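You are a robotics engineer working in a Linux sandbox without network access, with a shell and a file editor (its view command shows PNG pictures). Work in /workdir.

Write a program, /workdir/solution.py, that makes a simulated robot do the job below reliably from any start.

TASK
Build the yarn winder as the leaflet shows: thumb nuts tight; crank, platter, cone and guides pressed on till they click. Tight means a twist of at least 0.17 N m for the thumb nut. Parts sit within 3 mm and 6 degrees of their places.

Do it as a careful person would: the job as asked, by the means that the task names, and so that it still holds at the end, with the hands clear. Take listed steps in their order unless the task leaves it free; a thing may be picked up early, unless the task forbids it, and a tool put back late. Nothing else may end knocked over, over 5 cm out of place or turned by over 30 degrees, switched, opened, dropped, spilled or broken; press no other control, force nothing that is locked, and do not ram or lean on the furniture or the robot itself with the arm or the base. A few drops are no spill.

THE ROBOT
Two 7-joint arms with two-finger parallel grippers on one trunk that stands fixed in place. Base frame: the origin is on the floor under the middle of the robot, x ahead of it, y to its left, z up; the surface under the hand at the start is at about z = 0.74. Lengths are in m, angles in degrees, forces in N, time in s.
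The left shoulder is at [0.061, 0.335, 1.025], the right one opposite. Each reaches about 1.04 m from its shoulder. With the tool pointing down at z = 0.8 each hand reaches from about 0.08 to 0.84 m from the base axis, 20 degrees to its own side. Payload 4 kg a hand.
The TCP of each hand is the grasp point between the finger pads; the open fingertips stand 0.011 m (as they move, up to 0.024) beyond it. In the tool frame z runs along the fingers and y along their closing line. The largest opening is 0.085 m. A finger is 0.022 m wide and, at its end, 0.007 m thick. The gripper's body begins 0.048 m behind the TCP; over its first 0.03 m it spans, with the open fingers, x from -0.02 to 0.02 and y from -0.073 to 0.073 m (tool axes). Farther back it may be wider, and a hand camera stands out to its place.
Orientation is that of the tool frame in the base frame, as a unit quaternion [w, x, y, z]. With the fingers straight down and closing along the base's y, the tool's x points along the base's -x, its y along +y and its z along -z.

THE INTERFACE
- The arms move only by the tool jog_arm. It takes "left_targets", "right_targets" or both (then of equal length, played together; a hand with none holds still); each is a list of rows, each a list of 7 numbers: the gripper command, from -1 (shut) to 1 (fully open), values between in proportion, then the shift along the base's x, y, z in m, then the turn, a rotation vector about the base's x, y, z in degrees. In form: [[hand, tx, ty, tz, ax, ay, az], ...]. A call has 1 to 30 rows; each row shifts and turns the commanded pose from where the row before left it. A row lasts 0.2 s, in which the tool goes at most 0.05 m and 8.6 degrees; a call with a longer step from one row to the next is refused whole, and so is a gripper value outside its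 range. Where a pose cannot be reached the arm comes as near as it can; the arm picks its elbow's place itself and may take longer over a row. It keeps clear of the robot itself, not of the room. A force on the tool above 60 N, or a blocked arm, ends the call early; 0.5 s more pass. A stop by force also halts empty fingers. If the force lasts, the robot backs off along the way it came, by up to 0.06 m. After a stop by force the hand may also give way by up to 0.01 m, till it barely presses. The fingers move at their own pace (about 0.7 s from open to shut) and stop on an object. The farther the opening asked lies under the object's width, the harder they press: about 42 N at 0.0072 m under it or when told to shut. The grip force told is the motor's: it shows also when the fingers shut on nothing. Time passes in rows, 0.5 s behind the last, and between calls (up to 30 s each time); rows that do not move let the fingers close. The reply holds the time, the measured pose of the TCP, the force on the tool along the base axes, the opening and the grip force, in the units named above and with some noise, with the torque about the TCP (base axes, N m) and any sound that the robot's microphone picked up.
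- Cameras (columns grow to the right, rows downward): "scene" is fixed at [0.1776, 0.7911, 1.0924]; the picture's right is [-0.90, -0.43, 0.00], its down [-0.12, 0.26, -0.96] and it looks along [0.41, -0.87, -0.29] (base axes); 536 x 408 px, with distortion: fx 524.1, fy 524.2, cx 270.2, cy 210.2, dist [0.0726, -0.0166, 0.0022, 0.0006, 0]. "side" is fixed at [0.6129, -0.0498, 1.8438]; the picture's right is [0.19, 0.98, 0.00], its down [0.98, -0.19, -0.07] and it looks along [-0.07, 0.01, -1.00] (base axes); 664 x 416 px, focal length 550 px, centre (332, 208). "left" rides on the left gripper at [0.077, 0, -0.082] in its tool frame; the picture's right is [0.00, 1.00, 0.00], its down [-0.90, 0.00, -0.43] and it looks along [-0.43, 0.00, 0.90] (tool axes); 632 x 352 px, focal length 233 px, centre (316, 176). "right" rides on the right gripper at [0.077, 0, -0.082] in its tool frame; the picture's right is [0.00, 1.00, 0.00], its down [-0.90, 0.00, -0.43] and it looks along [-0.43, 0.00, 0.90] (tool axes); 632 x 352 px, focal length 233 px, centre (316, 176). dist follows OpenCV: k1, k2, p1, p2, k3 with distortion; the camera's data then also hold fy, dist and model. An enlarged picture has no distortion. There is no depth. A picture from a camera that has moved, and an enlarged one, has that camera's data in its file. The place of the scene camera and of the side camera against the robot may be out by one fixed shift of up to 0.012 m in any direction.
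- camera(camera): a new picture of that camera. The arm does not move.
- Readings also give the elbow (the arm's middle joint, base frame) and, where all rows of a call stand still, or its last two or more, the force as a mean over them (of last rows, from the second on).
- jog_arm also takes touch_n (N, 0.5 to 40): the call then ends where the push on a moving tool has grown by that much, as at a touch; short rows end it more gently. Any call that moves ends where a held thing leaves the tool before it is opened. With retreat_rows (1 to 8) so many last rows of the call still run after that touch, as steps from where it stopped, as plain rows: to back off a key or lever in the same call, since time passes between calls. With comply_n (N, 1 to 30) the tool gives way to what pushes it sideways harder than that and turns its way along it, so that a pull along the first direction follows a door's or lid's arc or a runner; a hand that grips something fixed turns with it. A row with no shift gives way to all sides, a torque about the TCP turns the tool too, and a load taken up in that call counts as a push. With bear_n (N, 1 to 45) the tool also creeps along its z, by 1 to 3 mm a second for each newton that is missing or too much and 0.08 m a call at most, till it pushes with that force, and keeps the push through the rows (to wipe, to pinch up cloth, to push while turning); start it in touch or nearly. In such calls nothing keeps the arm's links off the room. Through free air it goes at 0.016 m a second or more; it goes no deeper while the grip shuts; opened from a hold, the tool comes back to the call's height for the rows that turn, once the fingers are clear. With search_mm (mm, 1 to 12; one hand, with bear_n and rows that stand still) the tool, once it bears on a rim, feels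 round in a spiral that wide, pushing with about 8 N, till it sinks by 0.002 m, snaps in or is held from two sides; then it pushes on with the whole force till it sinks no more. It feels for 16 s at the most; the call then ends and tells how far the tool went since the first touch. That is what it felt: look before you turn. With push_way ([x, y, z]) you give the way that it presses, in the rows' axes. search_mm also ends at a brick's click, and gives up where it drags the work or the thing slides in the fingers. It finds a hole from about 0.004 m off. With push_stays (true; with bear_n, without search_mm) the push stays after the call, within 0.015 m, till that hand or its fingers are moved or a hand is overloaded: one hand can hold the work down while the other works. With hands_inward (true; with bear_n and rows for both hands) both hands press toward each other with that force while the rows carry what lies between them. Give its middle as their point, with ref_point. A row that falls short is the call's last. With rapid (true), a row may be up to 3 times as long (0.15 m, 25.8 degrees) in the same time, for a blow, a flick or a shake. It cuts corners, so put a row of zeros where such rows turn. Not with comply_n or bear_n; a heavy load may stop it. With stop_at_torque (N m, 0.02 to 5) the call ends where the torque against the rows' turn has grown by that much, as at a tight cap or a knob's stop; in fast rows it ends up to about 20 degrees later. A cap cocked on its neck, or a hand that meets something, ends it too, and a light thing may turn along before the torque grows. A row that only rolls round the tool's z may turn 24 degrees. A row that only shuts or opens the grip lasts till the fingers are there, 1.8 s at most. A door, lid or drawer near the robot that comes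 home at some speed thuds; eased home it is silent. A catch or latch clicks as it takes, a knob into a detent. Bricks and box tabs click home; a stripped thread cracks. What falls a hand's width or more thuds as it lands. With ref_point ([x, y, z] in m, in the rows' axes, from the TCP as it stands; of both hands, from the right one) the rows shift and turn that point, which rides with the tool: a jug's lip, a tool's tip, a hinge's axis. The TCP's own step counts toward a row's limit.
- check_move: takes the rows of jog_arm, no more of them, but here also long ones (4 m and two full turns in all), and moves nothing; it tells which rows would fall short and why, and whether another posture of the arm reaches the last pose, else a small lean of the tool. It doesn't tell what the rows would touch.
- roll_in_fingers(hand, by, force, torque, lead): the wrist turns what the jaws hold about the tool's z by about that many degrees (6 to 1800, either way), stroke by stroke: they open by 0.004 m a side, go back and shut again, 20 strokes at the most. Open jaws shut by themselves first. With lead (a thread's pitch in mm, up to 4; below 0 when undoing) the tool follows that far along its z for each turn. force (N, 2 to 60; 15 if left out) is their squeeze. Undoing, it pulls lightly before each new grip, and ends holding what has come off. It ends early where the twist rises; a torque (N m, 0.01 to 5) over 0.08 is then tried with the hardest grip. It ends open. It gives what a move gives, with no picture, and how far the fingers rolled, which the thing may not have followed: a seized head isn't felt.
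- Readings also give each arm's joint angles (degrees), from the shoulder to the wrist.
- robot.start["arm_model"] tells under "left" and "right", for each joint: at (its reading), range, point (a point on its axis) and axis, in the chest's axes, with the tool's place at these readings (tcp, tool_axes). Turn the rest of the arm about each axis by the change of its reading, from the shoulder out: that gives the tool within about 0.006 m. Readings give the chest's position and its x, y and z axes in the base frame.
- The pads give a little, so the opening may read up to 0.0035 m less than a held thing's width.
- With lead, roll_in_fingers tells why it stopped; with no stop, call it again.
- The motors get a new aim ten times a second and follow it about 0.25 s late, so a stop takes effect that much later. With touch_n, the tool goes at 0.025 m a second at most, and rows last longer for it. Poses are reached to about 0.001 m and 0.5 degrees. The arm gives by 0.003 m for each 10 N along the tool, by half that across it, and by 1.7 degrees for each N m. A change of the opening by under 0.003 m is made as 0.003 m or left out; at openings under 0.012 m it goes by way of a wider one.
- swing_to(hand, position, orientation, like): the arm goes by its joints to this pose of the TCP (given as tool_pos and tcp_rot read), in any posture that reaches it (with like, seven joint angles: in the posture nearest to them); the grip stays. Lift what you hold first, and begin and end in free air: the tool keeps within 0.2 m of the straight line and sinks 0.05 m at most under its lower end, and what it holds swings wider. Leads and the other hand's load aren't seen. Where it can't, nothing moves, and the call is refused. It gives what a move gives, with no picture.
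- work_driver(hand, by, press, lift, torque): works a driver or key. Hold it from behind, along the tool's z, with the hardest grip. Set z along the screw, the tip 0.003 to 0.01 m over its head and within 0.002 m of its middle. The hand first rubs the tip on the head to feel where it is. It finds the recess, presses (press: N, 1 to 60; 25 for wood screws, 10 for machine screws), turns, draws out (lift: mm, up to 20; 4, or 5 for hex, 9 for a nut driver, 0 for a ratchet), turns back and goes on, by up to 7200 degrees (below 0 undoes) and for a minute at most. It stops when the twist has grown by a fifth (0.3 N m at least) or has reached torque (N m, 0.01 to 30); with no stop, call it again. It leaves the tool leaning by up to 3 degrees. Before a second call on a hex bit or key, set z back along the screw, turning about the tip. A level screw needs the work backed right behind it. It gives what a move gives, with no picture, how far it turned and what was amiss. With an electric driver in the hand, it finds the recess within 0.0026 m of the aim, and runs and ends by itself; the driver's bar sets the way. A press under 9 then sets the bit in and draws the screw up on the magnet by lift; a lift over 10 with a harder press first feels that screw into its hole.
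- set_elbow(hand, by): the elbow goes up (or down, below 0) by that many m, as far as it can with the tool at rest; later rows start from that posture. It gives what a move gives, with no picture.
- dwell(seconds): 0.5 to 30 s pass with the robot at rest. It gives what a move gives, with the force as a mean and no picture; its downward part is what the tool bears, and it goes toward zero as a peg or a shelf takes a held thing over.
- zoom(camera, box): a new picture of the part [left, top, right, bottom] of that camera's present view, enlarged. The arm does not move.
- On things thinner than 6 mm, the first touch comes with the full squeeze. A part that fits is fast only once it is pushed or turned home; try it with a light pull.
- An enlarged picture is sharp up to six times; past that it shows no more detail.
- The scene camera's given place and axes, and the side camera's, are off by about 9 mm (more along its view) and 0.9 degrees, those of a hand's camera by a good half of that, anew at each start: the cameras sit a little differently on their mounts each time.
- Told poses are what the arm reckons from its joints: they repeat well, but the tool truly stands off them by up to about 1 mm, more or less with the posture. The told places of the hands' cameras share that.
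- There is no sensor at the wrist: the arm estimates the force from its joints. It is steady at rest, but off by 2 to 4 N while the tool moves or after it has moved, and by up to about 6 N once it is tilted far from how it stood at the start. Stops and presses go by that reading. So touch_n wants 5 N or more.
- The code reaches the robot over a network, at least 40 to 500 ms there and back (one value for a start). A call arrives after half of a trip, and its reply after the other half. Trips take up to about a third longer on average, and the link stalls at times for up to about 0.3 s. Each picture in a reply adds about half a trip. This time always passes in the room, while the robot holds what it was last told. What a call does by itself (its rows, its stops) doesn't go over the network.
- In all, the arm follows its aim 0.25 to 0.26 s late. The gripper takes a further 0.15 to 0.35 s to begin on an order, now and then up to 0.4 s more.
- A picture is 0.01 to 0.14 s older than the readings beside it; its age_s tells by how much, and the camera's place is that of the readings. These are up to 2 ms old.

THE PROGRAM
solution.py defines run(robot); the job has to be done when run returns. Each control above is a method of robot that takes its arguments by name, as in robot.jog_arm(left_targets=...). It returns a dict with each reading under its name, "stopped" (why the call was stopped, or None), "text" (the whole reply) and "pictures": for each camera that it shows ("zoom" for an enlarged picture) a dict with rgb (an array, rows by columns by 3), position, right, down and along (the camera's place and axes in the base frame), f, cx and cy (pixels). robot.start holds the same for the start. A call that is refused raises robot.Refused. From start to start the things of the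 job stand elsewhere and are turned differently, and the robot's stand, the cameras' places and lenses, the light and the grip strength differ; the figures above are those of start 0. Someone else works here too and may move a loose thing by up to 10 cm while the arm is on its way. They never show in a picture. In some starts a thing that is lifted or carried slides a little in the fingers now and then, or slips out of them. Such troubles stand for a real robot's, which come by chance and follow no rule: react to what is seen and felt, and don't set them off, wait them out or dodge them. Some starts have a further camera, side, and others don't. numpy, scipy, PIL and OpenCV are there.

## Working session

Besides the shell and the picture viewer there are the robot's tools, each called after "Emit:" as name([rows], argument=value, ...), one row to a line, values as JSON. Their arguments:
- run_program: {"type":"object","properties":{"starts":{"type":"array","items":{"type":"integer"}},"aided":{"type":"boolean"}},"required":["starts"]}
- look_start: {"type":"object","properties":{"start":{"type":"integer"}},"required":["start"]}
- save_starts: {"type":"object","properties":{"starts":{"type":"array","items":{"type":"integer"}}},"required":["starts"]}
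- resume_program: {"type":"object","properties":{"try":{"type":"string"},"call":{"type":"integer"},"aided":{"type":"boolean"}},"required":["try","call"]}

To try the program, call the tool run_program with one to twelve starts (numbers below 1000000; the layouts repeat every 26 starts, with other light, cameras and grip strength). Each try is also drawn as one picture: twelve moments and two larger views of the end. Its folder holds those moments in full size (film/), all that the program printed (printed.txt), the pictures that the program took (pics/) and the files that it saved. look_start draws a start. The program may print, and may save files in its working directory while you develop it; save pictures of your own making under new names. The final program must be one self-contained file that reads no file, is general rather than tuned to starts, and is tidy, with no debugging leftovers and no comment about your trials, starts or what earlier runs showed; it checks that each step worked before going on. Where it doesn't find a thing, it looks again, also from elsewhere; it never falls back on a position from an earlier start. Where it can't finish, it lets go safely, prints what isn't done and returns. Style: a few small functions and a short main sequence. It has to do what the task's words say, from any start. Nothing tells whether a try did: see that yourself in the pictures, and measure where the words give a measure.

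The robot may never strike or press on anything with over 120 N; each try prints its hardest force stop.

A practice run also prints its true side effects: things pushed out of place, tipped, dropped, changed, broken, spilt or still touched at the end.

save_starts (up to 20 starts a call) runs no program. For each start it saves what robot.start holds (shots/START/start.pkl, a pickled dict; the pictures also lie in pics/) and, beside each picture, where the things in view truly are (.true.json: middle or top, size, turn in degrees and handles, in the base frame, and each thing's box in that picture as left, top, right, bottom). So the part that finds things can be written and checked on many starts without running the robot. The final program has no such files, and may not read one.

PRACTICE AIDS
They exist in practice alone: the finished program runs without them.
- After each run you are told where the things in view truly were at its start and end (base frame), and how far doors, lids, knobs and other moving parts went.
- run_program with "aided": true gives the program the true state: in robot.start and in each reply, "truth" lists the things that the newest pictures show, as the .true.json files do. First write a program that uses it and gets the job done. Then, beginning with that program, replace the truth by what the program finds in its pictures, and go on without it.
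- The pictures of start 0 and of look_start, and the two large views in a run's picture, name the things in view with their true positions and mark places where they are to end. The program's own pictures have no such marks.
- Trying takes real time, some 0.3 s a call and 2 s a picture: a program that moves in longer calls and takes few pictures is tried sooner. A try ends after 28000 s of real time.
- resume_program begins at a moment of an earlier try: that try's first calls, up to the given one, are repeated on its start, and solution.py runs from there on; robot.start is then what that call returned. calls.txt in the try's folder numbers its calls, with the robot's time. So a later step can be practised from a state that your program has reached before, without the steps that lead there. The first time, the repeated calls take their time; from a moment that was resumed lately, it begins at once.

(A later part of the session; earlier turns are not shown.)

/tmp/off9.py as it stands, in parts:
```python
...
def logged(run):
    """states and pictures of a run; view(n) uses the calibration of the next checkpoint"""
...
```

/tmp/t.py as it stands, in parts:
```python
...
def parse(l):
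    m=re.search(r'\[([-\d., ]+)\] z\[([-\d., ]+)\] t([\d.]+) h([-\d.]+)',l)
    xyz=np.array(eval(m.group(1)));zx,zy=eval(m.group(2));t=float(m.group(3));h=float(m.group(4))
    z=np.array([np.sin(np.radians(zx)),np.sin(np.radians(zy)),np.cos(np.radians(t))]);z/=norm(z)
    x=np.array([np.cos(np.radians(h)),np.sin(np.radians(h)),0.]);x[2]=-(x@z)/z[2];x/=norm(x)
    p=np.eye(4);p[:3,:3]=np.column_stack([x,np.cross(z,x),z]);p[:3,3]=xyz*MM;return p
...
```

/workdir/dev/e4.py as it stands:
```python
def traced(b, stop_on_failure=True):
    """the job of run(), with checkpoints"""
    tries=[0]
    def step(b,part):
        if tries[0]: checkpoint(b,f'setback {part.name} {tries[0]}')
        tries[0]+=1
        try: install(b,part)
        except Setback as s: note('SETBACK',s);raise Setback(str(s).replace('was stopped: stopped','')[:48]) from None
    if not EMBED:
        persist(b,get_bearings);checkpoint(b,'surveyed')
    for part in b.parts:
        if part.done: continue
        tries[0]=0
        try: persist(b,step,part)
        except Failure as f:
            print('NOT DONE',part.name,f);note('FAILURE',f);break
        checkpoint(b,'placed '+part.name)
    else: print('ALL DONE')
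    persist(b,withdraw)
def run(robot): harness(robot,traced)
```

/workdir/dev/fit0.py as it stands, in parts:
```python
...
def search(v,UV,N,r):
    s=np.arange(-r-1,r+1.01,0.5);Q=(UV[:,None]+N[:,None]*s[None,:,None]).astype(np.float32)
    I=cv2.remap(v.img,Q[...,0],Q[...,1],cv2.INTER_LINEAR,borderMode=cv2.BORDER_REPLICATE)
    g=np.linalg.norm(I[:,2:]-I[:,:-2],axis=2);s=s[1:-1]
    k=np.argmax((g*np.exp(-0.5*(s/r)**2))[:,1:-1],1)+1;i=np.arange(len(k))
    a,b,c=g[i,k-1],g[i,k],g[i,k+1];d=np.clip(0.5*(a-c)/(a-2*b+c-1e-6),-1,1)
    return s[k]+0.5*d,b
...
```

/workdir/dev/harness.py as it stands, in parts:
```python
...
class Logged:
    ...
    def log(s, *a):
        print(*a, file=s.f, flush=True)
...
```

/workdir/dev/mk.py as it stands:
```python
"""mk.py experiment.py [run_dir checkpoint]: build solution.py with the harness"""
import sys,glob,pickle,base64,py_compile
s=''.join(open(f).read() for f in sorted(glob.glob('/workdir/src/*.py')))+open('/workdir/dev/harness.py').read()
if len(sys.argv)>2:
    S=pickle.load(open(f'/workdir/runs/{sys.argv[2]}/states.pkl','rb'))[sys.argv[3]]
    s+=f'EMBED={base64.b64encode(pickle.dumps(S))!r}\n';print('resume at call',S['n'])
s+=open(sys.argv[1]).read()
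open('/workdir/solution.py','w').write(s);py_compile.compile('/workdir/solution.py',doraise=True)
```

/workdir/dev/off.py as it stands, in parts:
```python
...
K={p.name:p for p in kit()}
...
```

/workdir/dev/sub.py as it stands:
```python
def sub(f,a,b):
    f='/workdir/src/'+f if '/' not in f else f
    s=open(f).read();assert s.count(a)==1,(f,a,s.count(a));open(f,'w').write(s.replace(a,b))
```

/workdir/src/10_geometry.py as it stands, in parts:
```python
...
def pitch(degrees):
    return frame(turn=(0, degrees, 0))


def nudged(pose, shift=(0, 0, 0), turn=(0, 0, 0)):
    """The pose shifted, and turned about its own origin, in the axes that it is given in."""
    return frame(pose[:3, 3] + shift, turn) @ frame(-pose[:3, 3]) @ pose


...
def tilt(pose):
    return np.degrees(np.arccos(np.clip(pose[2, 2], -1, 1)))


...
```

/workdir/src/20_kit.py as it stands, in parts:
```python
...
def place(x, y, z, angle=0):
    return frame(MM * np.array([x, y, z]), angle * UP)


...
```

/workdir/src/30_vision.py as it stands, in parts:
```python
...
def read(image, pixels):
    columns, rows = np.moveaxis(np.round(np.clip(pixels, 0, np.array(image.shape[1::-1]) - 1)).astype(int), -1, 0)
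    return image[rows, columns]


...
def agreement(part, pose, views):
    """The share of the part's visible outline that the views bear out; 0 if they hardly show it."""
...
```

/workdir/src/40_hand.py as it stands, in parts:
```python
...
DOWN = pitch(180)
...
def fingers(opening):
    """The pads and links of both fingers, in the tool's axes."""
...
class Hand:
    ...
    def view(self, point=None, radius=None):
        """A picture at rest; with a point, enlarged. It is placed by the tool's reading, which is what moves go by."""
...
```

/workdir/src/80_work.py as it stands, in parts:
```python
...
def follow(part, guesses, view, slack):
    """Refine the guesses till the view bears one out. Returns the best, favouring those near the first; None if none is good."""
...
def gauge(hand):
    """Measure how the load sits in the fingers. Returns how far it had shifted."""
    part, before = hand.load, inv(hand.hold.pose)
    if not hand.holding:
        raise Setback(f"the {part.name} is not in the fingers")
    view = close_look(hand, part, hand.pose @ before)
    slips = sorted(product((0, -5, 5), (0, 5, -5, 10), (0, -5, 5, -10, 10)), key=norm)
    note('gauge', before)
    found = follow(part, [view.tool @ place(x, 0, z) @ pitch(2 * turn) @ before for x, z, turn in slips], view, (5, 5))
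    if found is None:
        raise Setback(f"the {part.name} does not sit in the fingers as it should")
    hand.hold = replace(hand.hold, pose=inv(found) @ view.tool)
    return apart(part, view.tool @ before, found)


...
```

View /tmp/a.png

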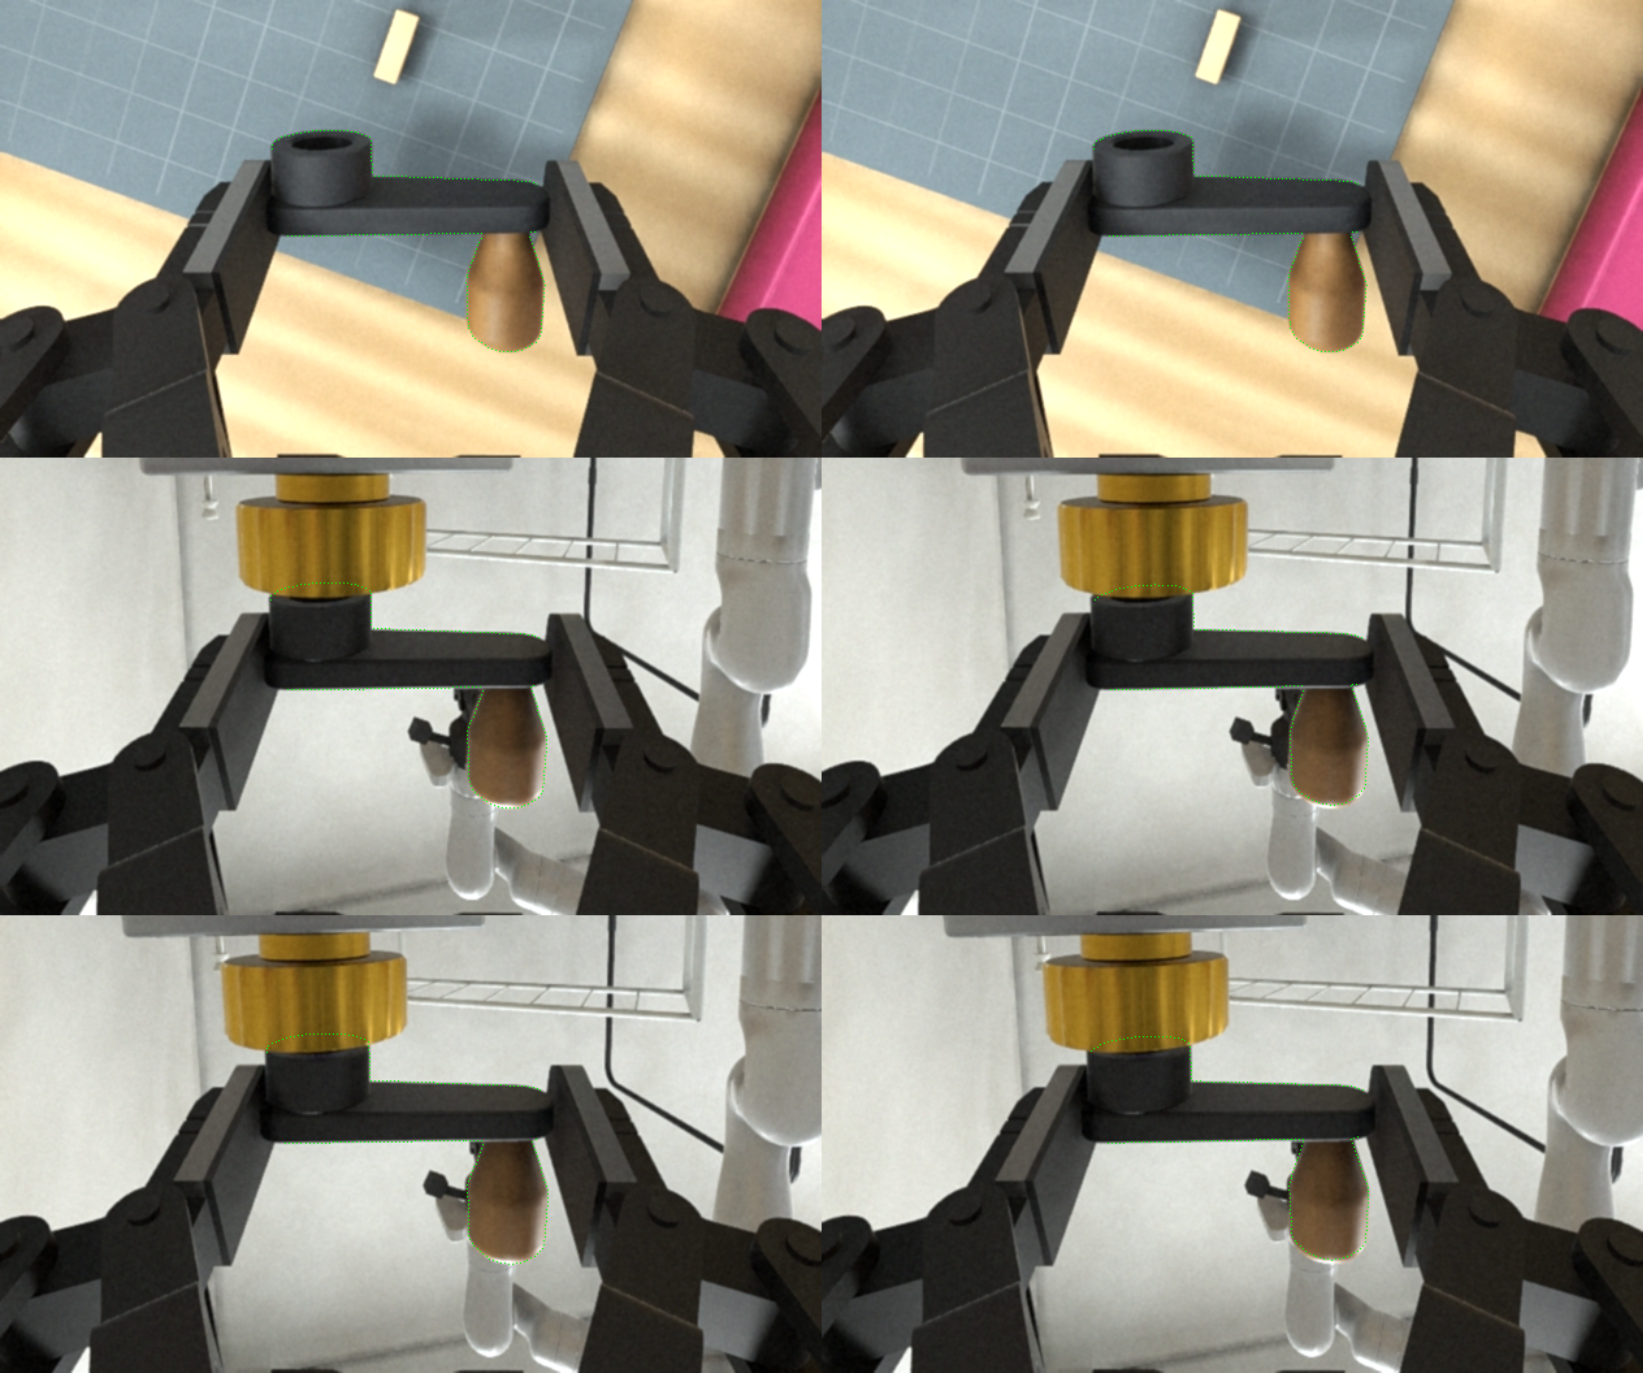

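```bash
cd /workdir; cat > /tmp/t3.py <<'E'
exec(open('/tmp/t.py').read().split('ims=[]')[0])
rows=[]
for f in sorted(glob.glob('/workdir/runs/03[02]_*/log.txt')):
    run=f.split('/')[3];S,P,view=logged(run);L=open(f).read().split('\n')
    i=0
    for i,l in enumerate(L):
        if not l.startswith('   # base'): continue
        # gauges since the last pinch
        j=i;G=[]
        while '# confirm' not in L[j]:
            if '# gauge' in L[j]: G.append(j)
            j-=1
        G=G[::-1]
        if len(G)<2: continue
        name=re.search(r'# follow (.*?) \[',L[G[1]+1])
        if not name: continue
        part=K[name.group(1)]
        k=i;n=0
        while '# confirm' not in L[k] and 'SETBACK' not in L[k]:
            n+='# short' in L[k];k+=1
        if 'SETBACK' in L[k]: continue
        fin=parse(L[k]);last=parse(L[G[-1]+1])
        vl=view(int(L[G[-1]-1].split()[0]));hl=inv(vl.tool)@last
        true=hl.copy();true_world=nudged(last,(part.seat-fin)[:3,3]*(1,1,0));ht=inv(vl.tool)@true_world
        v1=view(int(L[G[1]-1].split()[0]));h1=parse(L[G[1]]);h2=inv(v1.tool)@parse(L[G[1]+1])
        err=lambda h:norm((vl.tool@h-vl.tool@ht)[:2,3])*1e3
        a0=agreement(part,v1.tool@h1,[v1]);a1=float(L[G[1]+1].split()[-1]);af=float(L[G[0]+1].split()[-1])
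        rows.append((run,part.name,n,err(h1),err(h2),af,a0,a1,tilt(vl.tool@DOWN)))
pickle.dump(rows,open('/tmp/rows.pkl','wb'))
print(len(rows))
for r in rows:
    if max(r[3],r[4])>1.3: print(r[0],f'{r[1]:16} probes {r[2]:2} err first {r[3]:.1f} second {r[4]:.1f} | first fit {r[5]:.2f} kept {r[6]:.2f} refit {r[7]:.2f} lean {r[8]:.0f}')
E
python3 /tmp/t3.py
```

```text
134
030_start13 crank            probes  1 err first 1.5 second 0.4 | first fit 0.82 kept 0.83 refit 0.90 lean 49
030_start13 far yarn guide   probes  1 err first 9.2 second 5.9 | first fit 0.84 kept 0.82 refit 0.84 lean 1
030_start13 near yarn guide  probes  1 err first 4.0 second 5.2 | first fit 0.96 kept 0.98 refit 0.97 lean 0
030_start2 platter          probes  1 err first 1.2 second 1.7 | first fit 0.85 kept 0.75 refit 0.78 lean 1
030_start2 far yarn guide   probes  1 err first 9.4 second 7.5 | first fit 0.92 kept 0.80 refit 0.88 lean 1
030_start2 near yarn guide  probes  2 err first 15.3 second 15.7 | first fit 0.96 kept 0.84 refit 0.85 lean 21
030_start2 near yarn guide  probes  1 err first 1.8 second 2.1 | first fit 0.95 kept 0.82 refit 0.79 lean 0
030_start22 gear plate       probes 27 err first 4.1 second 4.9 | first fit 0.94 kept 0.59 refit 0.96 lean 40
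030_start22 crank            probes  1 err first 1.8 second 0.9 | first fit 0.98 kept 0.91 refit 0.83 lean 39
030_start22 platter          probes  1 err first 3.2 second 3.1 | first fit 0.74 kept 0.82 refit 0.84 lean 1
030_start22 winding cone     probes  3 err first 1.6 second 2.4 | first fit 0.90 kept 0.83 refit 0.88 lean 60
030_start22 far yarn guide   probes  1 err first 1.6 second 1.5 | first fit 0.79 kept 0.86 refit 0.84 lean 10
030_start22 near yarn guide  probes  1 err first 6.4 second 5.7 | first fit 0.89 kept 0.93 refit 0.95 lean 10
030_start45 right thumb nut  probes  3 err first 1.5 second 1.2 | first fit 0.91 kept 0.91 refit 0.91 lean 1
030_start45 platter          probes  1 err first 1.6 second 1.3 | first fit 0.79 kept 0.72 refit 0.77 lean 1
030_start45 far yarn guide   probes  1 err first 2.2 second 1.8 | first fit 0.97 kept 0.92 refit 0.95 lean 1
030_start45 near yarn guide  probes  1 err first 2.7 second 2.1 | first fit 0.91 kept 0.95 refit 0.94 lean 10
030_start46 gear plate       probes  1 err first 1.4 second 0.9 | first fit 0.90 kept 0.89 refit 0.86 lean 11
030_start46 right thumb nut  probes  3 err first 2.6 second 1.4 | first fit 0.94 kept 0.94 refit 0.94 lean 1
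030_start46 crank            probes  1 err first 1.9 second 0.7 | first fit 0.95 kept 0.90 refit 0.90 lean 30
030_start46 platter          probes  1 err first 3.4 second 3.7 | first fit 0.85 kept 0.85 refit 0.85 lean 1
030_start46 winding cone     probes  1 err first 3.5 second 3.0 | first fit 0.86 kept 0.89 refit 0.90 lean 0
030_start46 far yarn guide   probes  1 err first 4.6 second 5.1 | first fit 0.94 kept 0.89 refit 0.91 lean 1
030_start47 gear plate       probes  9 err first 0.8 second 2.2 | first fit 0.91 kept 0.63 refit 0.92 lean 30
030_start47 platter          probes  1 err first 1.9 second 1.5 | first fit 0.82 kept 0.83 refit 0.77 lean 0
030_start47 near yarn guide  probes  1 err first 4.5 second 5.0 | first fit 0.91 kept 0.93 refit 0.94 lean 20
032_start56 crank            probes  3 err first 1.4 second 2.3 | first fit 0.97 kept 0.89 refit 0.92 lean 70
032_start57 crank            probes  1 err first 1.3 second 1.7 | first fit 0.94 kept 0.79 refit 0.82 lean 31
032_start57 winding cone     probes  9 err first 0.6 second 2.9 | first fit 0.89 kept 0.78 refit 0.87 lean 69
032_start57 far yarn guide   probes  1 err first 3.3 second 0.6 | first fit 0.88 kept 0.76 refit 0.73 lean 1
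032_start57 near yarn guide  probes  1 err first 1.3 second 0.7 | first fit 0.96 kept 0.91 refit 0.87 lean 11
032_start58 crank            probes 28 err first 1.5 second 5.0 | first fit 0.97 kept 0.78 refit 0.76 lean 72
032_start58 far yarn guide   probes  1 err first 1.5 second 0.7 | first fit 0.92 kept 0.94 refit 0.90 lean 1
032_start73 left thumb nut   probes  3 err first 2.5 second 1.5 | first fit 0.85 kept 0.88 refit 0.88 lean 14
032_start73 crank            probes  1 err first 2.5 second 1.2 | first fit 0.95 kept 0.95 refit 0.88 lean 39
032_start73 winding cone     probes  1 err first 2.1 second 1.0 | first fit 0.95 kept 0.42 refit 0.91 lean 69
032_start73 near yarn guide  probes  1 err first 1.5 second 1.0 | first fit 0.90 kept 0.84 refit 0.91 lean 21
032_start74 right thumb nut  probes  3 err first 2.3 second 1.5 | first fit 0.96 kept 0.21 refit 0.83 lean 1
032_start74 winding cone     probes  1 err first 1.1 second 1.4 | first fit 0.91 kept 0.96 refit 0.94 lean 59
032_start74 near yarn guide  probes  2 err first 1.3 second 0.4 | first fit 0.86 kept 0.78 refit 0.81 lean 10
032_start80 right thumb nut  probes  3 err first 1.6 second 1.4 | first fit 0.95 kept 0.92 refit 0.92 lean 1
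032_start80 winding cone     probes  1 err first 1.0 second 1.3 | first fit 0.85 kept 0.91 refit 0.76 lean 89
032_start80 far yarn guide   probes  1 err first 1.5 second 0.6 | first fit 0.95 kept 0.88 refit 0.85 lean 1
```

```bash
cd /workdir; cat > /tmp/t3.py <<'E'
exec(open('/tmp/t.py').read().split('ims=[]')[0])
def note(*a): pass
rows=[]
slips = sorted(product((0, -5, 5), (0, 5, -5, 10), (0, -5, 5, -10, 10)), key=norm)
def g(part,v,before,sl):
    slack=sl if agreement(part,v.tool@before,[v])>0.7 else (5,5)
    f=follow(part,[v.tool @ place(x, 0, z) @ pitch(2 * turn) @ before for x, z, turn in slips],v,slack)
    return before if f is None else inv(v.tool)@f
SL=((5,5),(1,1),(0.5,0.7),(0.3,0.5))
for f in sorted(glob.glob('/workdir/runs/03[02]_*/log.txt')):
    run=f.split('/')[3];S,P,view=logged(run);L=open(f).read().split('\n')
    for i,l in enumerate(L):
        if not l.startswith('   # base'): continue
        j=i;G=[]
        while '# confirm' not in L[j]:
            if '# gauge' in L[j]: G.append(j)
            j-=1
        G=G[::-1]
        if len(G)<2: continue
        name=re.search(r'# follow (.*?) \[',L[G[1]+1])
        if not name: continue
        part=K[name.group(1)]
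        k=i;n=0;pressed=False
        while '# confirm' not in L[k] and 'SETBACK' not in L[k]:
            n+='# short' in L[k];pressed|='touch_n=20' in L[k];k+=1
        if 'SETBACK' in L[k] or (pressed and run<'032') or (part.name=='gear plate' and run<'032'): continue
        fin=parse(L[k]);last=parse(L[G[-1]+1])
        V=[view(int(L[q-1].split()[0])) for q in G];vl=V[-1]
        ht=inv(vl.tool)@nudged(last,(part.seat-fin)[:3,3]*(1,1,0))
        err=lambda h:norm((vl.tool@h-vl.tool@ht)[:2,3])*1e3
        e=[]
        for sl in SL:
            h=parse(L[G[0]])
            for v in V[:2]: h=g(part,v,h,sl)
            e.append(err(h))
        rows.append((run,part.name,n,e))
        if max(e)>1.5: print(run,f'{part.name:16}',n,np.round(e,1),flush=True)
E=np.array([r[3] for r in rows]);print(len(E),E.mean(0),(E>1.5).sum(0),E.max(0))
E
timeout 570 python3 /tmp/t3.py
```

```text
030_start22 winding cone     3 [2.5 2.1 2.  1.9]
030_start45 right thumb nut  3 [1.6 1.5 1.4 1.3]
030_start46 right thumb nut  1 [4.  4.4 4.6 4.7]
030_start46 right thumb nut  3 [2.5 2.5 2.5 2.4]
030_start46 crank            1 [1.7 1.7 1.7 1.7]
032_start56 crank            3 [2.3 1.7 1.4 1.3]
032_start57 crank            1 [1.5 1.4 2.3 3.3]
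032_start57 winding cone     9 [3.5 2.  1.3 1. ]
032_start57 far yarn guide   1 [1.1 1.4 2.5 2.7]
032_start58 crank            28 [5.7 1.6 0.8 0.8]
032_start58 platter          1 [1.5 1.5 1.2 0.9]
032_start73 crank            1 [2.5 2.5 2.5 2.5]
032_start73 near yarn guide  1 [1.8 1.8 1.8 1.9]
032_start74 right thumb nut  3 [2.4 2.4 2.4 2.4]
032_start80 right thumb nut  3 [1.6 1.7 1.6 1.4]
032_start80 crank            1 [1.9 1.7 1.7 1.7]
032_start80 far yarn guide   1 [1.2 1.5 1.5 1.5]
108 [0.963  0.8986 0.8794 0.8634] [14 15 12 10] [5.7434 4.4356 4.6341 4.6599]
```

```bash
cd /workdir; cat > /tmp/p.py <<'E'
exec(open('/workdir/dev/sub.py').read())
sub('80_work.py','''    """Measure how the load sits in the fingers. Returns how far it had shifted."""
''','''    """Measure how the load sits in the fingers, keeping near the last measure if it still fits. Returns how far it had shifted."""
''')
sub('80_work.py','''    note('gauge', before)
    found = follow(part, [view.tool @ place(x, 0, z) @ pitch(2 * turn) @ before for x, z, turn in slips], view, (5, 5))
''','''    slack = (1, 1) if agreement(part, view.tool @ before, [view]) > 0.7 else (5, 5)
    note('gauge', before)
    found = follow(part, [view.tool @ place(x, 0, z) @ pitch(2 * turn) @ before for x, z, turn in slips], view, slack)
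''')
E
python3 /tmp/p.py; cp -r src dev/bak/src_v13; python3 dev/mk.py dev/e4.py
```

```text
(no output)
```

Emit:
run_program(starts=[59,60,61,62,63,64])

```text
start 59: the program ran to its end; ended at 1481 s after 506 calls; force stops 0; side effects: none; picture: runs/033_start59/film.png
truly, at the start (base frame, m): large gear middle [0.575, -0.223, 0.775], turned -18.0 degrees; idler gear middle [0.841, 0.301, 0.755], turned -80.0 degrees; small gear middle [0.536, -0.077, 0.775], turned 52.0 degrees; gear plate middle [0.773, 0.002, 0.765], turned -90.0 degrees; thumb nut middle [0.671, 0.374, 0.757], turned -16.0 degrees; yarn guide middle [0.733, 0.385, 0.803], turned -90.0 degrees; thumb nut middle [0.746, -0.314, 0.757], turned -166.0 degrees; yarn guide middle [0.733, -0.365, 0.803], turned -90.0 degrees; crank middle [0.601, -0.398, 0.761], turned -96.0 degrees; platter middle [0.566, 0.308, 0.769], turned 142.0 degrees; winding cone middle [0.777, -0.206, 0.768], turned 128.0 degrees; winder base middle [0.638, 0.01, 0.779], turned -90.0 degrees; yarn winder board middle [0.673, 0.01, 0.753], turned -90.0 degrees; pink tray middle [0.608, -0.545, 0.751], turned 0.0 degrees; yarn winder leaflet middle [0.924, 0.036, 0.873], turned -91.0 degrees
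truly, at the end (base frame, m): large gear middle [0.639, -0.05, 0.793], turned -1.0 degrees; idler gear middle [0.639, 0.008, 0.778], turned -63.0 degrees; small gear middle [0.639, 0.048, 0.793], turned 58.0 degrees; gear plate middle [0.64, -0.007, 0.792], turned -90.0 degrees; thumb nut middle [0.639, 0.088, 0.802], turned -71.0 degrees; yarn guide middle [0.675, 0.132, 0.807], turned -118.0 degrees; thumb nut middle [0.639, -0.104, 0.802], turned 169.0 degrees; yarn guide middle [0.603, 0.132, 0.807], turned -33.0 degrees; crank middle [0.639, -0.072, 0.831], turned -90.0 degrees; platter middle [0.639, 0.048, 0.825], turned 107.0 degrees; winding cone middle [0.639, 0.048, 0.871], turned -110.0 degrees; pincushion middle [0.378, -0.75, 0.757], turned -90.0 degrees; pink tray middle [0.608, -0.545, 0.751], turned 0.0 degrees
Setback: the gear plate is not on its seat.
Setback: the left thumb nut is not where it should be.
ALL DONE

start 60: the program ran to its end; ended at 1300 s after 430 calls; force stops 0; side effects: none; picture: runs/033_start60/film.png
truly, at the start (base frame, m): large gear middle [0.585, -0.142, 0.775], turned -73.0 degrees; idler gear middle [0.761, 0.513, 0.755], turned 105.0 degrees; small gear middle [0.504, 0.263, 0.77], turned -173.0 degrees; gear plate middle [0.773, 0.052, 0.765], turned -90.0 degrees; thumb nut middle [0.686, 0.359, 0.757], turned 28.0 degrees; yarn guide middle [0.733, 0.435, 0.803], turned -90.0 degrees; thumb nut middle [0.652, -0.249, 0.757], turned 177.0 degrees; yarn guide middle [0.733, -0.315, 0.803], turned -90.0 degrees; crank middle [0.557, -0.353, 0.761], turned -4.0 degrees; platter middle [0.583, 0.297, 0.769], turned -85.0 degrees; winding cone middle [0.771, -0.13, 0.768], turned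 92.0 degrees; pink tray middle [0.608, -0.495, 0.751], turned 0.0 degrees; winder base middle [0.638, 0.06, 0.779], turned -90.0 degrees; yarn winder board middle [0.673, 0.06, 0.753], turned -90.0 degrees
truly, at the end (base frame, m): large gear middle [0.638, 0.0, 0.793], turned -57.0 degrees; idler gear middle [0.638, 0.058, 0.778], turned 37.0 degrees; small gear middle [0.638, 0.097, 0.793], turned 121.0 degrees; gear plate middle [0.638, 0.043, 0.792], turned -90.0 degrees; thumb nut middle [0.638, 0.138, 0.802], turned -35.0 degrees; yarn guide middle [0.674, 0.182, 0.807], turned -59.0 degrees; thumb nut middle [0.638, -0.054, 0.802], turned -172.0 degrees; yarn guide middle [0.602, 0.182, 0.807], turned -38.0 degrees; crank middle [0.638, -0.021, 0.831], turned -90.0 degrees; platter middle [0.638, 0.097, 0.825], turned -91.0 degrees; winding cone middle [0.638, 0.097, 0.871], turned 61.0 degrees; pincushion middle [0.378, -0.7, 0.757], turned -90.0 degrees; pink tray middle [0.608, -0.495, 0.751], turned 0.0 degrees
ALL DONE

start 61: the program ran to its end; ended at 2034 s after 686 calls; force stops 0; side effects: none; picture: runs/033_start61/film.png
truly, at the start (base frame, m): large gear middle [0.542, -0.281, 0.775], turned 97.0 degrees; idler gear middle [0.658, 0.452, 0.76], turned -132.0 degrees; small gear middle [0.544, 0.421, 0.775], turned 146.0 degrees; gear plate middle [0.773, 0.102, 0.765], turned -90.0 degrees; thumb nut middle [0.717, 0.579, 0.747], turned -148.0 degrees; yarn guide middle [0.733, 0.485, 0.803], turned -90.0 degrees; thumb nut middle [0.694, -0.305, 0.757], turned 156.0 degrees; yarn guide middle [0.733, -0.265, 0.803], turned -90.0 degrees; crank middle [0.532, 0.103, 0.761], turned 141.0 degrees; platter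 middle [0.542, 0.495, 0.769], turned 1.0 degrees; winding cone middle [0.776, -0.064, 0.768], turned 71.0 degrees; winder base middle [0.638, 0.11, 0.779], turned -90.0 degrees; yarn winder board middle [0.673, 0.11, 0.753], turned -90.0 degrees
truly, at the end (base frame, m): large gear middle [0.638, 0.05, 0.793], turned 175.0 degrees; idler gear middle [0.639, 0.107, 0.778], turned 170.0 degrees; small gear middle [0.639, 0.147, 0.793], turned 90.0 degrees; gear plate middle [0.639, 0.091, 0.792], turned -90.0 degrees; thumb nut middle [0.639, 0.188, 0.802], turned 123.0 degrees; yarn guide middle [0.675, 0.231, 0.807], turned -120.0 degrees; thumb nut middle [0.639, -0.004, 0.802], turned 178.0 degrees; yarn guide middle [0.603, 0.232, 0.807], turned 68.0 degrees; crank middle [0.639, 0.028, 0.831], turned -90.0 degrees; platter middle [0.639, 0.147, 0.825], turned -34.0 degrees; winding cone middle [0.639, 0.147, 0.871], turned -139.0 degrees; pincushion middle [0.378, -0.65, 0.757], turned -90.0 degrees; pink tray middle [0.608, -0.445, 0.751], turned 0.0 degrees
Setback: the left arm  (left hand): the held thing left t.
Setback: the left thumb nut is not where it should be.
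Setback: the left arm  in row 5 (left hand): the held thi.
Setback: the left arm  (left hand): the held thing left t.
Setback: the winding cone is not on its seat.
Setback: the right arm  (right hand): the held thing left.
ALL DONE

start 62: the program ran to its end; ended at 1173 s after 420 calls; force stops 0; side effects: none; picture: runs/033_start62/film.png
truly, at the start (base frame, m): large gear middle [0.48, -0.208, 0.775], turned -161.0 degrees; idler gear middle [0.582, 0.408, 0.76], turned -48.0 degrees; small gear middle [0.522, 0.24, 0.775], turned 162.0 degrees; gear plate middle [0.723, 0.052, 0.765], turned -90.0 degrees; thumb nut middle [0.649, 0.341, 0.757], turned -63.0 degrees; yarn guide middle [0.683, 0.435, 0.803], turned -90.0 degrees; thumb nut middle [0.734, -0.292, 0.757], turned -122.0 degrees; yarn guide middle [0.683, -0.315, 0.803], turned -90.0 degrees; crank middle [0.525, -0.328, 0.761], turned 43.0 degrees; platter middle [0.488, 0.431, 0.769], turned -63.0 degrees; winding cone middle [0.642, -0.147, 0.768], turned -31.0 degrees; winder base middle [0.588, 0.06, 0.779], turned -90.0 degrees; pink tray middle [0.558, -0.495, 0.751], turned 0.0 degrees; yarn winder board middle [0.623, 0.06, 0.753], turned -90.0 degrees
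truly, at the end (base frame, m): large gear middle [0.588, 0.0, 0.793], turned -149.0 degrees; idler gear middle [0.589, 0.058, 0.778], turned -90.0 degrees; small gear middle [0.588, 0.097, 0.793], turned 150.0 degrees; gear plate middle [0.588, 0.042, 0.792], turned -90.0 degrees; thumb nut middle [0.588, 0.138, 0.802], turned -116.0 degrees; yarn guide middle [0.624, 0.182, 0.807], turned -119.0 degrees; thumb nut middle [0.588, -0.054, 0.802], turned -124.0 degrees; yarn guide middle [0.552, 0.182, 0.807], turned -85.0 degrees; crank middle [0.588, -0.022, 0.831], turned -91.0 degrees; platter middle [0.588, 0.097, 0.825], turned -113.0 degrees; winding cone middle [0.588, 0.097, 0.871], turned -62.0 degrees; pincushion middle [0.328, -0.7, 0.757], turned -90.0 degrees; pink tray middle [0.558, -0.495, 0.751], turned 0.0 degrees
ALL DONE

start 63: the program ran to its end; ended at 1436 s after 519 calls; force stops 0; side effects: none; picture: runs/033_start63/film.png
truly, at the start (base frame, m): large gear middle [0.574, -0.17, 0.775], turned -30.0 degrees; idler gear middle [0.667, 0.291, 0.76], turned -114.0 degrees; small gear middle [0.585, 0.29, 0.775], turned -173.0 degrees; gear plate middle [0.773, 0.052, 0.765], turned -90.0 degrees; thumb nut middle [0.777, 0.499, 0.749], turned -110.0 degrees; yarn guide middle [0.733, 0.435, 0.803], turned -90.0 degrees; thumb nut middle [0.715, -0.365, 0.757], turned 0.0 degrees; yarn guide middle [0.733, -0.315, 0.803], turned -90.0 degrees; crank middle [0.553, -0.274, 0.761], turned -159.0 degrees; platter middle [0.566, 0.409, 0.769], turned 79.0 degrees; winding cone middle [0.733, -0.155, 0.795], turned -90.0 degrees; winder base middle [0.638, 0.06, 0.779], turned -90.0 degrees; yarn winder board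 middle [0.673, 0.06, 0.753], turned -90.0 degrees; pink tray middle [0.608, -0.495, 0.751], turned 0.0 degrees
truly, at the end (base frame, m): large gear middle [0.639, 0.0, 0.793], turned -7.0 degrees; idler gear middle [0.638, 0.058, 0.778], turned -148.0 degrees; small gear middle [0.638, 0.097, 0.793], turned 154.0 degrees; gear plate middle [0.638, 0.042, 0.792], turned -90.0 degrees; thumb nut middle [0.638, 0.138, 0.802], turned 85.0 degrees; yarn guide middle [0.674, 0.182, 0.807], turned -105.0 degrees; thumb nut middle [0.638, -0.054, 0.802], turned -14.0 degrees; yarn guide middle [0.602, 0.182, 0.807], turned -30.0 degrees; crank middle [0.639, -0.022, 0.831], turned -91.0 degrees; platter middle [0.638, 0.097, 0.825], turned 56.0 degrees; winding cone middle [0.638, 0.097, 0.871], turned -73.0 degrees; pincushion middle [0.378, -0.7, 0.757], turned -90.0 degrees; pink tray middle [0.608, -0.495, 0.751], turned 0.0 degrees
Setback: the fingers did not close on the idler gear.
ALL DONE

start 64: the program ran to its end; ended at 1164 s after 422 calls; force stops 0; side effects: none; picture: runs/033_start64/film.png
truly, at the start (base frame, m): large gear middle [0.523, -0.371, 0.775], turned -65.0 degrees; idler gear middle [0.665, 0.338, 0.76], turned 146.0 degrees; small gear middle [0.482, 0.271, 0.775], turned -170.0 degrees; gear plate middle [0.723, -0.098, 0.765], turned -90.0 degrees; thumb nut middle [0.593, 0.338, 0.757], turned -62.0 degrees; yarn guide middle [0.683, 0.285, 0.803], turned -90.0 degrees; thumb nut middle [0.615, -0.513, 0.757], turned 172.0 degrees; yarn guide middle [0.683, -0.465, 0.803], turned -90.0 degrees; crank middle [0.541, -0.485, 0.761], turned 148.0 degrees; platter middle [0.458, 0.087, 0.759], turned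 101.0 degrees; winding cone middle [0.683, -0.305, 0.795], turned -90.0 degrees; winder base middle [0.588, -0.09, 0.779], turned -90.0 degrees; yarn winder board middle [0.623, -0.09, 0.753], turned -90.0 degrees; pink tray middle [0.558, -0.645, 0.751], turned 0.0 degrees
truly, at the end (base frame, m): large gear middle [0.589, -0.151, 0.793], turned -45.0 degrees; idler gear middle [0.589, -0.093, 0.778], turned 116.0 degrees; small gear middle [0.588, -0.053, 0.793], turned -179.0 degrees; gear plate middle [0.588, -0.109, 0.792], turned -90.0 degrees; thumb nut middle [0.588, -0.012, 0.802], turned -135.0 degrees; yarn guide middle [0.624, 0.032, 0.807], turned -95.0 degrees; thumb nut middle [0.588, -0.204, 0.802], turned -178.0 degrees; yarn guide middle [0.552, 0.032, 0.807], turned -78.0 degrees; crank middle [0.588, -0.172, 0.831], turned -90.0 degrees; platter middle [0.588, -0.053, 0.825], turned 102.0 degrees; winding cone middle [0.588, -0.053, 0.871], turned -57.0 degrees; pink tray middle [0.558, -0.645, 0.751], turned 0.0 degrees
ALL DONE
```

```bash
cd /workdir; cat > dev/stats.sh <<'E'
for f in runs/$1_start*/log.txt; do echo "== $f: $(awk '/# short/{n++} /checkpoint placed/{printf "%d ",n;n=0}' $f) spiral $(grep -c '# spiral' $f) blocked $(grep -c blocked $f) snaps $(grep -c 'heard: .*snap' $f) thuds $(grep -c thud $f) shoves $(grep -c '# shove' $f)"; done
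E
sh dev/stats.sh 033; awk '/checkpoint placed large gear/{on=1} on{print} /checkpoint placed gear plate/{exit}' runs/033_start59/log.txt | grep '#\|zoom' | grep -v short | cut -c1-170
```

```text
== runs/033_start59/log.txt: 1 1 1 4 1 1 1 1 3 1 1  spiral 0 blocked 0 snaps 5 thuds 0 shoves 0
== runs/033_start60/log.txt: 1 1 1 1 1 1 1 1 1 1 1  spiral 0 blocked 0 snaps 5 thuds 0 shoves 0
== runs/033_start61/log.txt: 1 1 1 1 1 3 1 1 1 2 1  spiral 0 blocked 0 snaps 5 thuds 1 shoves 0
== runs/033_start62/log.txt: 1 1 1 1 1 1 1 1 1 1 1  spiral 0 blocked 0 snaps 5 thuds 0 shoves 0
== runs/033_start63/log.txt: 1 1 1 1 1 1 1 1 3 1 1  spiral 0 blocked 0 snaps 5 thuds 0 shoves 0
== runs/033_start64/log.txt: 1 1 1 1 1 1 1 1 1 1 3  spiral 0 blocked 0 snaps 5 thuds 0 shoves 0
138 zoom r
141 zoom r
   # search gear plate [135.1, -7.6, -4.4] z[0.0, 0.0] t0.0 h-0.0 hint 1.06
   # plan gear plate direct left 40 [0.0, 8.6, 19.2] z[-0.0, -40.0] t140.0 h90.0 1.04
   # confirm [135.1, -7.6, -4.4] z[0.0, 0.0] t0.0 h-0.0
147 zoom l
   # follow gear plate [134.5, -9.1, -4.9] z[0.0, 0.0] t0.0 h-0.1 0.97
153 zoom l
   # gauge [5.9, 0.1, 19.8] z[-40.3, -0.1] t139.7 h90.0
   # follow gear plate [134.6, -9.5, 45.5] z[0.5, -0.1] t0.5 h-0.1 0.85
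157 zoom l
   # gauge [5.8, 0.0, 19.5] z[-40.2, 0.4] t139.8 h89.6
   # follow gear plate [-0.2, -17.0, 60.0] z[-0.0, -0.3] t0.3 h-0.1 0.91
   # base [1.7, 0.0, 4.2] z[-0.0, 0.1] t0.1 h-0.1 0.83
   # confirm [-1.6, -17.5, 18.4] z[0.0, -0.2] t0.2 h0.2
173 zoom l
   # follow gear plate [-1.3, -17.6, 17.7] z[0.0, -0.2] t0.2 h0.0 0.86
   # SETBACK the gear plate is not on its seat
181 zoom r
184 zoom r
   # search gear plate [0.7, -17.2, 21.9] z[0.0, -0.2] t0.2 h0.1 hint 0.93
```

```bash
cd /workdir; grep 'SETBACK\|# plan\|# search\|checkpoint pl\|# shove' runs/033_start61/log.txt | sed -n 12,200p | cut -c1-135
```

```text
   # search idler gear [21.0, 342.4, -15.8] z[-0.0, 0.0] t0.0 h9.3 hint 0.85
   # plan idler gear direct left 21 [-0.0, -0.0, 36.8] z[0.0, 0.0] t180.0 h-90.0 0.82
== checkpoint placed idler gear 73
   # search small gear [-92.8, 311.2, -15.2] z[-0.3, 0.0] t0.3 h-4.0 hint 0.87
   # plan small gear direct left 14 [-0.0, -0.0, 49.7] z[0.0, 0.0] t180.0 h-90.0 0.0
   # SETBACK the left arm was stopped: stopped (left hand): the held thing left the tool; the commanded pose is now the measured one
   # search large gear [-95.7, -391.2, -15.6] z[-0.0, -0.0] t0.0 h6.6 hint 0.96
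   # search gear plate [135.4, -8.1, -3.9] z[0.6, 0.2] t0.6 h-0.3 hint 1.05
   # search left thumb nut [79.9, 468.5, -26.1] z[0.4, 4.3] t4.3 h11.4 hint 0.98
   # search right thumb nut [56.5, -415.0, -15.7] z[-0.0, -0.0] t0.0 h10.5 hint 1.02
   # search crank [-104.7, -40.4, -4.3] z[38.3, 51.7] t88.8 h141.6 hint 0.85
   # search platter [-95.0, 385.2, -16.5] z[0.0, -0.0] t0.0 h0.3 hint 0.93
   # search winding cone [114.9, -214.1, 3.4] z[20.3, 69.5] t92.4 h-172.7 hint 0.94
   # search far yarn guide [102.6, 385.1, -22.0] z[-1.6, -1.2] t2.0 h-10.0 any 0.61
   # search near yarn guide [130.6, -428.0, -14.4] z[-18.0, 27.3] t33.5 h119.5 any 0.66
   # search small gear [-36.2, 218.0, -16.7] z[-0.0, 0.0] t0.0 h-0.1 stands 0.84
   # search small gear [-35.9, 218.0, -16.0] z[-0.4, -0.1] t0.4 h0.4 hint 0.85
   # plan small gear direct left 14 [-0.0, -0.0, 49.7] z[0.0, 0.0] t180.0 h-90.0 0.0
== checkpoint placed small gear 147
   # search large gear [-95.3, -391.2, -16.5] z[-0.0, 0.0] t0.0 h6.7 hint 0.82
   # plan large gear direct right 14 [0.0, 2.6, 49.5] z[-0.0, -10.0] t170.0 h-90.0 0.04
== checkpoint placed large gear 176
   # search gear plate [134.6, -7.7, -4.5] z[0.6, 0.2] t0.6 h0.0 hint 1.06
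   # plan gear plate direct left 40 [0.0, 5.6, 20.4] z[-0.0, -30.0] t150.0 h90.0 0.76
== checkpoint placed gear plate 205
   # search left thumb nut [80.8, 468.6, -25.3] z[-0.8, 2.4] t2.5 h10.4 hint 0.84
   # plan left thumb nut direct left 24.5 [-0.0, -0.0, 31.3] z[0.0, 0.0] t180.0 h-90.0 1.0
   # SETBACK the left thumb nut is not where it should be
   # search left thumb nut None any 0.5
   # search right thumb nut [55.9, -414.8, -15.7] z[-0.0, -0.0] t0.0 h7.5 hint 1.01
   # search crank [-105.7, -40.5, -4.5] z[38.9, 50.6] t95.3 h141.0 stands 0.75
   # search platter [-94.8, 385.2, -15.9] z[-0.0, -0.0] t0.0 h8.8 hint 0.91
   # search winding cone [114.3, -213.8, 4.2] z[20.4, 69.4] t92.8 h-177.5 hint 0.97
   # search far yarn guide [95.0, -374.6, -15.7] z[-0.2, -0.2] t0.2 h-3.0 stands 0.86
   # search near yarn guide [96.0, 374.8, -15.7] z[0.0, -0.0] t0.0 h1.3 any 0.7
   # search left thumb nut [132.3, 496.5, -25.8] z[-0.0, -0.0] t0.0 h8.7 stands 0.85
   # search left thumb nut [132.2, 496.2, -25.0] z[-0.0, 0.0] t0.0 h15.1 hint 0.85
   # plan left thumb nut direct left 24.5 [0.0, 4.1, 32.0] z[-0.0, -10.0] t170.0 h-90.0 1.41
   # SETBACK the left arm was stopped: stopped in row 5 (left hand): the held thing left the tool; the commanded pose is now the measur
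   # search right thumb nut [56.0, -414.9, -15.4] z[-0.0, -0.0] t0.0 h6.8 hint 1.04
   # search crank [-104.9, -40.3, -4.0] z[38.1, 51.8] t92.1 h141.9 hint 0.84
   # search platter [-94.8, 385.3, -16.2] z[-0.0, 0.0] t0.0 h11.9 hint 0.9
   # search winding cone [114.3, -213.9, 4.8] z[20.6, 69.0] t93.6 h-165.6 hint 0.96
   # search far yarn guide [95.4, 376.2, -15.5] z[0.4, -0.7] t0.8 h-4.3 hint 0.81
   # search near yarn guide [94.9, -375.2, -15.2] z[0.0, 0.0] t0.0 h-7.6 hint 0.87
   # search left thumb nut [131.3, 496.5, -26.1] z[0.4, 0.7] t0.8 h3.5 stands 0.91
   # search left thumb nut [131.6, 496.4, -25.4] z[0.4, 0.7] t0.8 h6.0 hint 0.85
   # plan left thumb nut direct left 24.5 [0.0, 4.1, 32.0] z[-0.0, -10.0] t170.0 h-90.0 1.41
== checkpoint placed left thumb nut 340
   # search right thumb nut [56.0, -415.1, -16.9] z[-0.0, -0.0] t0.0 h12.0 hint 0.87
   # plan right thumb nut direct right 24.5 [-0.0, -0.0, 31.3] z[0.0, 0.0] t180.0 h-90.0 1.0
== checkpoint placed right thumb nut 393
   # search crank [-105.6, -41.0, -5.9] z[37.6, 52.4] t89.5 h142.4 hint 0.81
   # plan crank direct left 67 [21.6, 13.0, 17.9] z[-0.0, -60.0] t120.0 h-90.0 1.6
== checkpoint placed crank 440
   # search platter [-94.9, 385.6, -15.5] z[-0.0, 0.0] t0.0 h12.5 hint 0.83
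   # plan platter direct left 18 [-0.0, -0.0, 46.1] z[0.0, 0.0] t180.0 h-90.0 0.33
   # SETBACK the left arm was stopped: stopped (left hand): the held thing left the tool; the commanded pose is now the measured one
   # search winding cone [114.1, -214.4, 3.3] z[20.8, 69.0] t92.8 h178.3 hint 0.89
   # search far yarn guide [102.3, 385.7, -21.7] z[-1.6, -1.5] t2.2 h-6.2 any 0.66
   # search near yarn guide [91.4, -370.3, -19.6] z[4.3, -6.5] t7.8 h-2.1 any 0.7
   # search platter [1.9, 154.1, -14.7] z[-0.5, 8.5] t8.5 h-4.3 stands 0.83
   # search platter [1.8, 154.0, -14.7] z[-0.2, 7.3] t7.3 h-149.4 any 0.72
   # plan platter direct left 18 [-0.0, -0.0, 46.1] z[0.0, 0.0] t180.0 h-90.0 0.33
== checkpoint placed platter 515
   # search winding cone [114.2, -214.1, 2.6] z[20.5, 69.3] t92.3 h175.4 hint 0.97
   # plan winding cone direct left 32 [-0.0, -19.0, 69.2] z[0.0, 90.0] t90.0 h90.0 1.98
   # SETBACK the winding cone is not on its seat
   # search winding cone [0.5, 36.8, 61.0] z[-0.3, -0.1] t0.4 h-36.4 any 0.72
== checkpoint placed winding cone 568
   # search far yarn guide [95.1, 376.6, -15.5] z[0.1, -1.1] t1.1 h14.9 stands 0.84
   # plan far yarn guide direct left 16 [0.0, 1.9, 107.0] z[-0.0, -10.0] t170.0 h-90.0 0.04
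== checkpoint placed far yarn guide 597
   # search near yarn guide [95.1, -374.1, -17.1] z[0.1, -0.9] t0.9 h-4.3 hint 0.88
   # plan near yarn guide direct right 16 [0.0, 5.1, 110.3] z[-0.0, -20.0] t160.0 h-90.0 0.16
   # SETBACK the right arm was stopped: stopped (right hand): the held thing left the tool; the commanded pose is now the measured one
   # search near yarn guide [89.0, -144.7, -14.8] z[3.7, 84.4] t85.8 h136.4 stands 0.81
   # search near yarn guide [88.9, -144.6, -14.0] z[3.7, 85.4] t87.3 h18.4 any 0.69
   # plan near yarn guide direct left 16 [-0.0, -18.9, 113.0] z[0.0, 30.0] t150.0 h-90.0 3.31
== checkpoint placed near yarn guide 683
```

```bash
cd /workdir; awk '/checkpoint surveyed/{on=1} on{print} /checkpoint placed idler/{exit}' runs/033_start63/log.txt | grep '#\|zoom\|g-1.00 \[0.0, 0.0, 0.0\]\|touch' | cut -c1-200
```

```text
49 zoom l
52 zoom l
   # search idler gear [29.9, 231.0, -15.6] z[-0.3, -0.0] t0.3 h1.4 hint 0.81
   # plan idler gear direct left 21 [-0.0, -0.0, 36.8] z[0.0, 0.0] t180.0 h-90.0 0.82
   # confirm [29.9, 231.0, -15.6] z[-0.3, -0.0] t0.3 h78.6
55 zoom l
   # follow idler gear [29.9, 230.8, -16.3] z[-0.3, -0.0] t0.3 h78.6 0.95
58 152s jog_arm l touch_n=8 rows=11 g-0.20 [0.2, 0.0, -30.0] [0.0, 0.0, 0.0] -> [29.5, 230.4, 20.6] t0.5 h-101.4 F [0.6, -1.8, 1.2] T [0.35, 0.12, 0.29] o33.6 g0  
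59 154s jog_arm l rows=2 g-1.00 [0.0, 0.0, 0.0] [0.0, 0.0, 0.0] -> [29.5, 230.4, 20.8] t0.5 h-101.4 F [0.5, -1.8, 1.1] T [0.35, 0.12, 0.3] o0.0 g30  
   # SETBACK the fingers did not close on the idler gear
65 zoom l
68 zoom l
   # scan 0 0
   # scan 0 0
   # search idler gear None any 0.5
   # search small gear [-52.4, 230.5, -16.7] z[0.1, -0.1] t0.1 h-22.5 hint 0.85
   # search large gear [-64.3, -230.0, -15.9] z[-0.0, -0.0] t0.0 h0.0 hint 0.84
   # search gear plate [135.1, -7.3, -4.6] z[0.6, 0.1] t0.6 h-0.1 hint 1.05
   # scan 394 7
   # scan 394 7
   # search left thumb nut [76.2, -418.6, -6.5] z[-13.5, -40.1] t43.2 h57.1 any 0.61
   # scan 403 7
   # scan 403 7
   # search right thumb nut [78.1, -426.0, -15.9] z[-7.7, 3.5] t8.4 h1.7 any 0.95
   # search crank [-56.6, -350.0, -4.7] z[-20.6, 69.4] t90.0 h-159.4 hint 0.9
   # search platter [-71.1, 349.7, -16.1] z[0.3, -0.9] t1.0 h149.5 hint 0.97
   # search winding cone [95.1, -215.0, -15.7] z[-0.0, 0.0] t0.0 h-12.8 hint 1.0
   # scan 35203 25
   # scan 35203 25
   # search far yarn guide [103.5, 385.8, -23.7] z[-1.3, -0.6] t1.5 h4.1 any 0.49
   # search near yarn guide [96.7, -377.6, -17.9] z[-0.0, -0.0] t0.0 h6.7 hint 0.81
   # scan 332 4
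   # search idler gear [92.9, 179.5, -15.9] z[0.0, 0.0] t0.0 h1.6 stands 1.03
98 zoom l
101 zoom l
   # search idler gear [93.0, 178.8, -15.5] z[-0.1, -0.1] t0.2 h1.7 hint 0.77
   # plan idler gear direct left 21 [-0.0, -0.0, 36.8] z[0.0, 0.0] t180.0 h-90.0 0.82
   # confirm [93.0, 178.8, -15.5] z[-0.1, -0.1] t0.2 h78.9
104 zoom l
   # follow idler gear [92.8, 178.5, -16.3] z[-0.2, -0.1] t0.2 h78.8 0.94
107 272s jog_arm l touch_n=8 rows=10 g-0.20 [0.1, 0.0, -30.0] [0.0, 0.0, 0.0] -> [92.7, 178.5, 20.3] t0.2 h-101.3 F [1.2, -2.1, 0.7] T [0.28, 0.29, 0.23] o34.4 g0  
108 274s jog_arm l rows=2 g-1.00 [0.0, 0.0, 0.0] [0.0, 0.0, 0.0] -> [92.7, 178.6, 20.2] t0.1 h-101.3 F [1.0, -2.1, 0.8] T [0.27, 0.28, 0.24] o20.4 g36  
110 zoom l
   # gauge [-0.0, 0.1, 36.5] z[-0.0, 0.1] t179.9 h-90.1
   # follow idler gear [92.3, 178.5, 33.3] z[-0.5, -0.3] t0.5 h78.7 0.83
115 zoom l
   # gauge [-0.3, -0.0, 37.0] z[-0.2, 0.2] t179.7 h-89.9
   # follow idler gear [-0.2, -2.5, 28.1] z[-0.1, 0.1] t0.2 h51.5 0.91
   # base [-0.0, -0.1, -0.1] z[-0.0, -0.0] t0.0 h0.1 1.0
118 287s jog_arm l touch_n=8 rows=17 g-1.00 [0.0, 0.0, -25.0] [0.0, 0.0, 0.0] -> [0.2, -2.6, 38.3] t0.1 h-128.5 F [-1.9, 0.2, 4.2] T [0.08, 0.16, 0.01] o20.4 g37  
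   # short -0.72
   # confirm [-0.1, -2.4, 1.3] z[-0.1, 0.2] t0.2 h51.4
122 zoom l
   # follow idler gear [0.1, -2.2, 1.3] z[-0.1, 0.2] t0.2 h51.3 0.87
```

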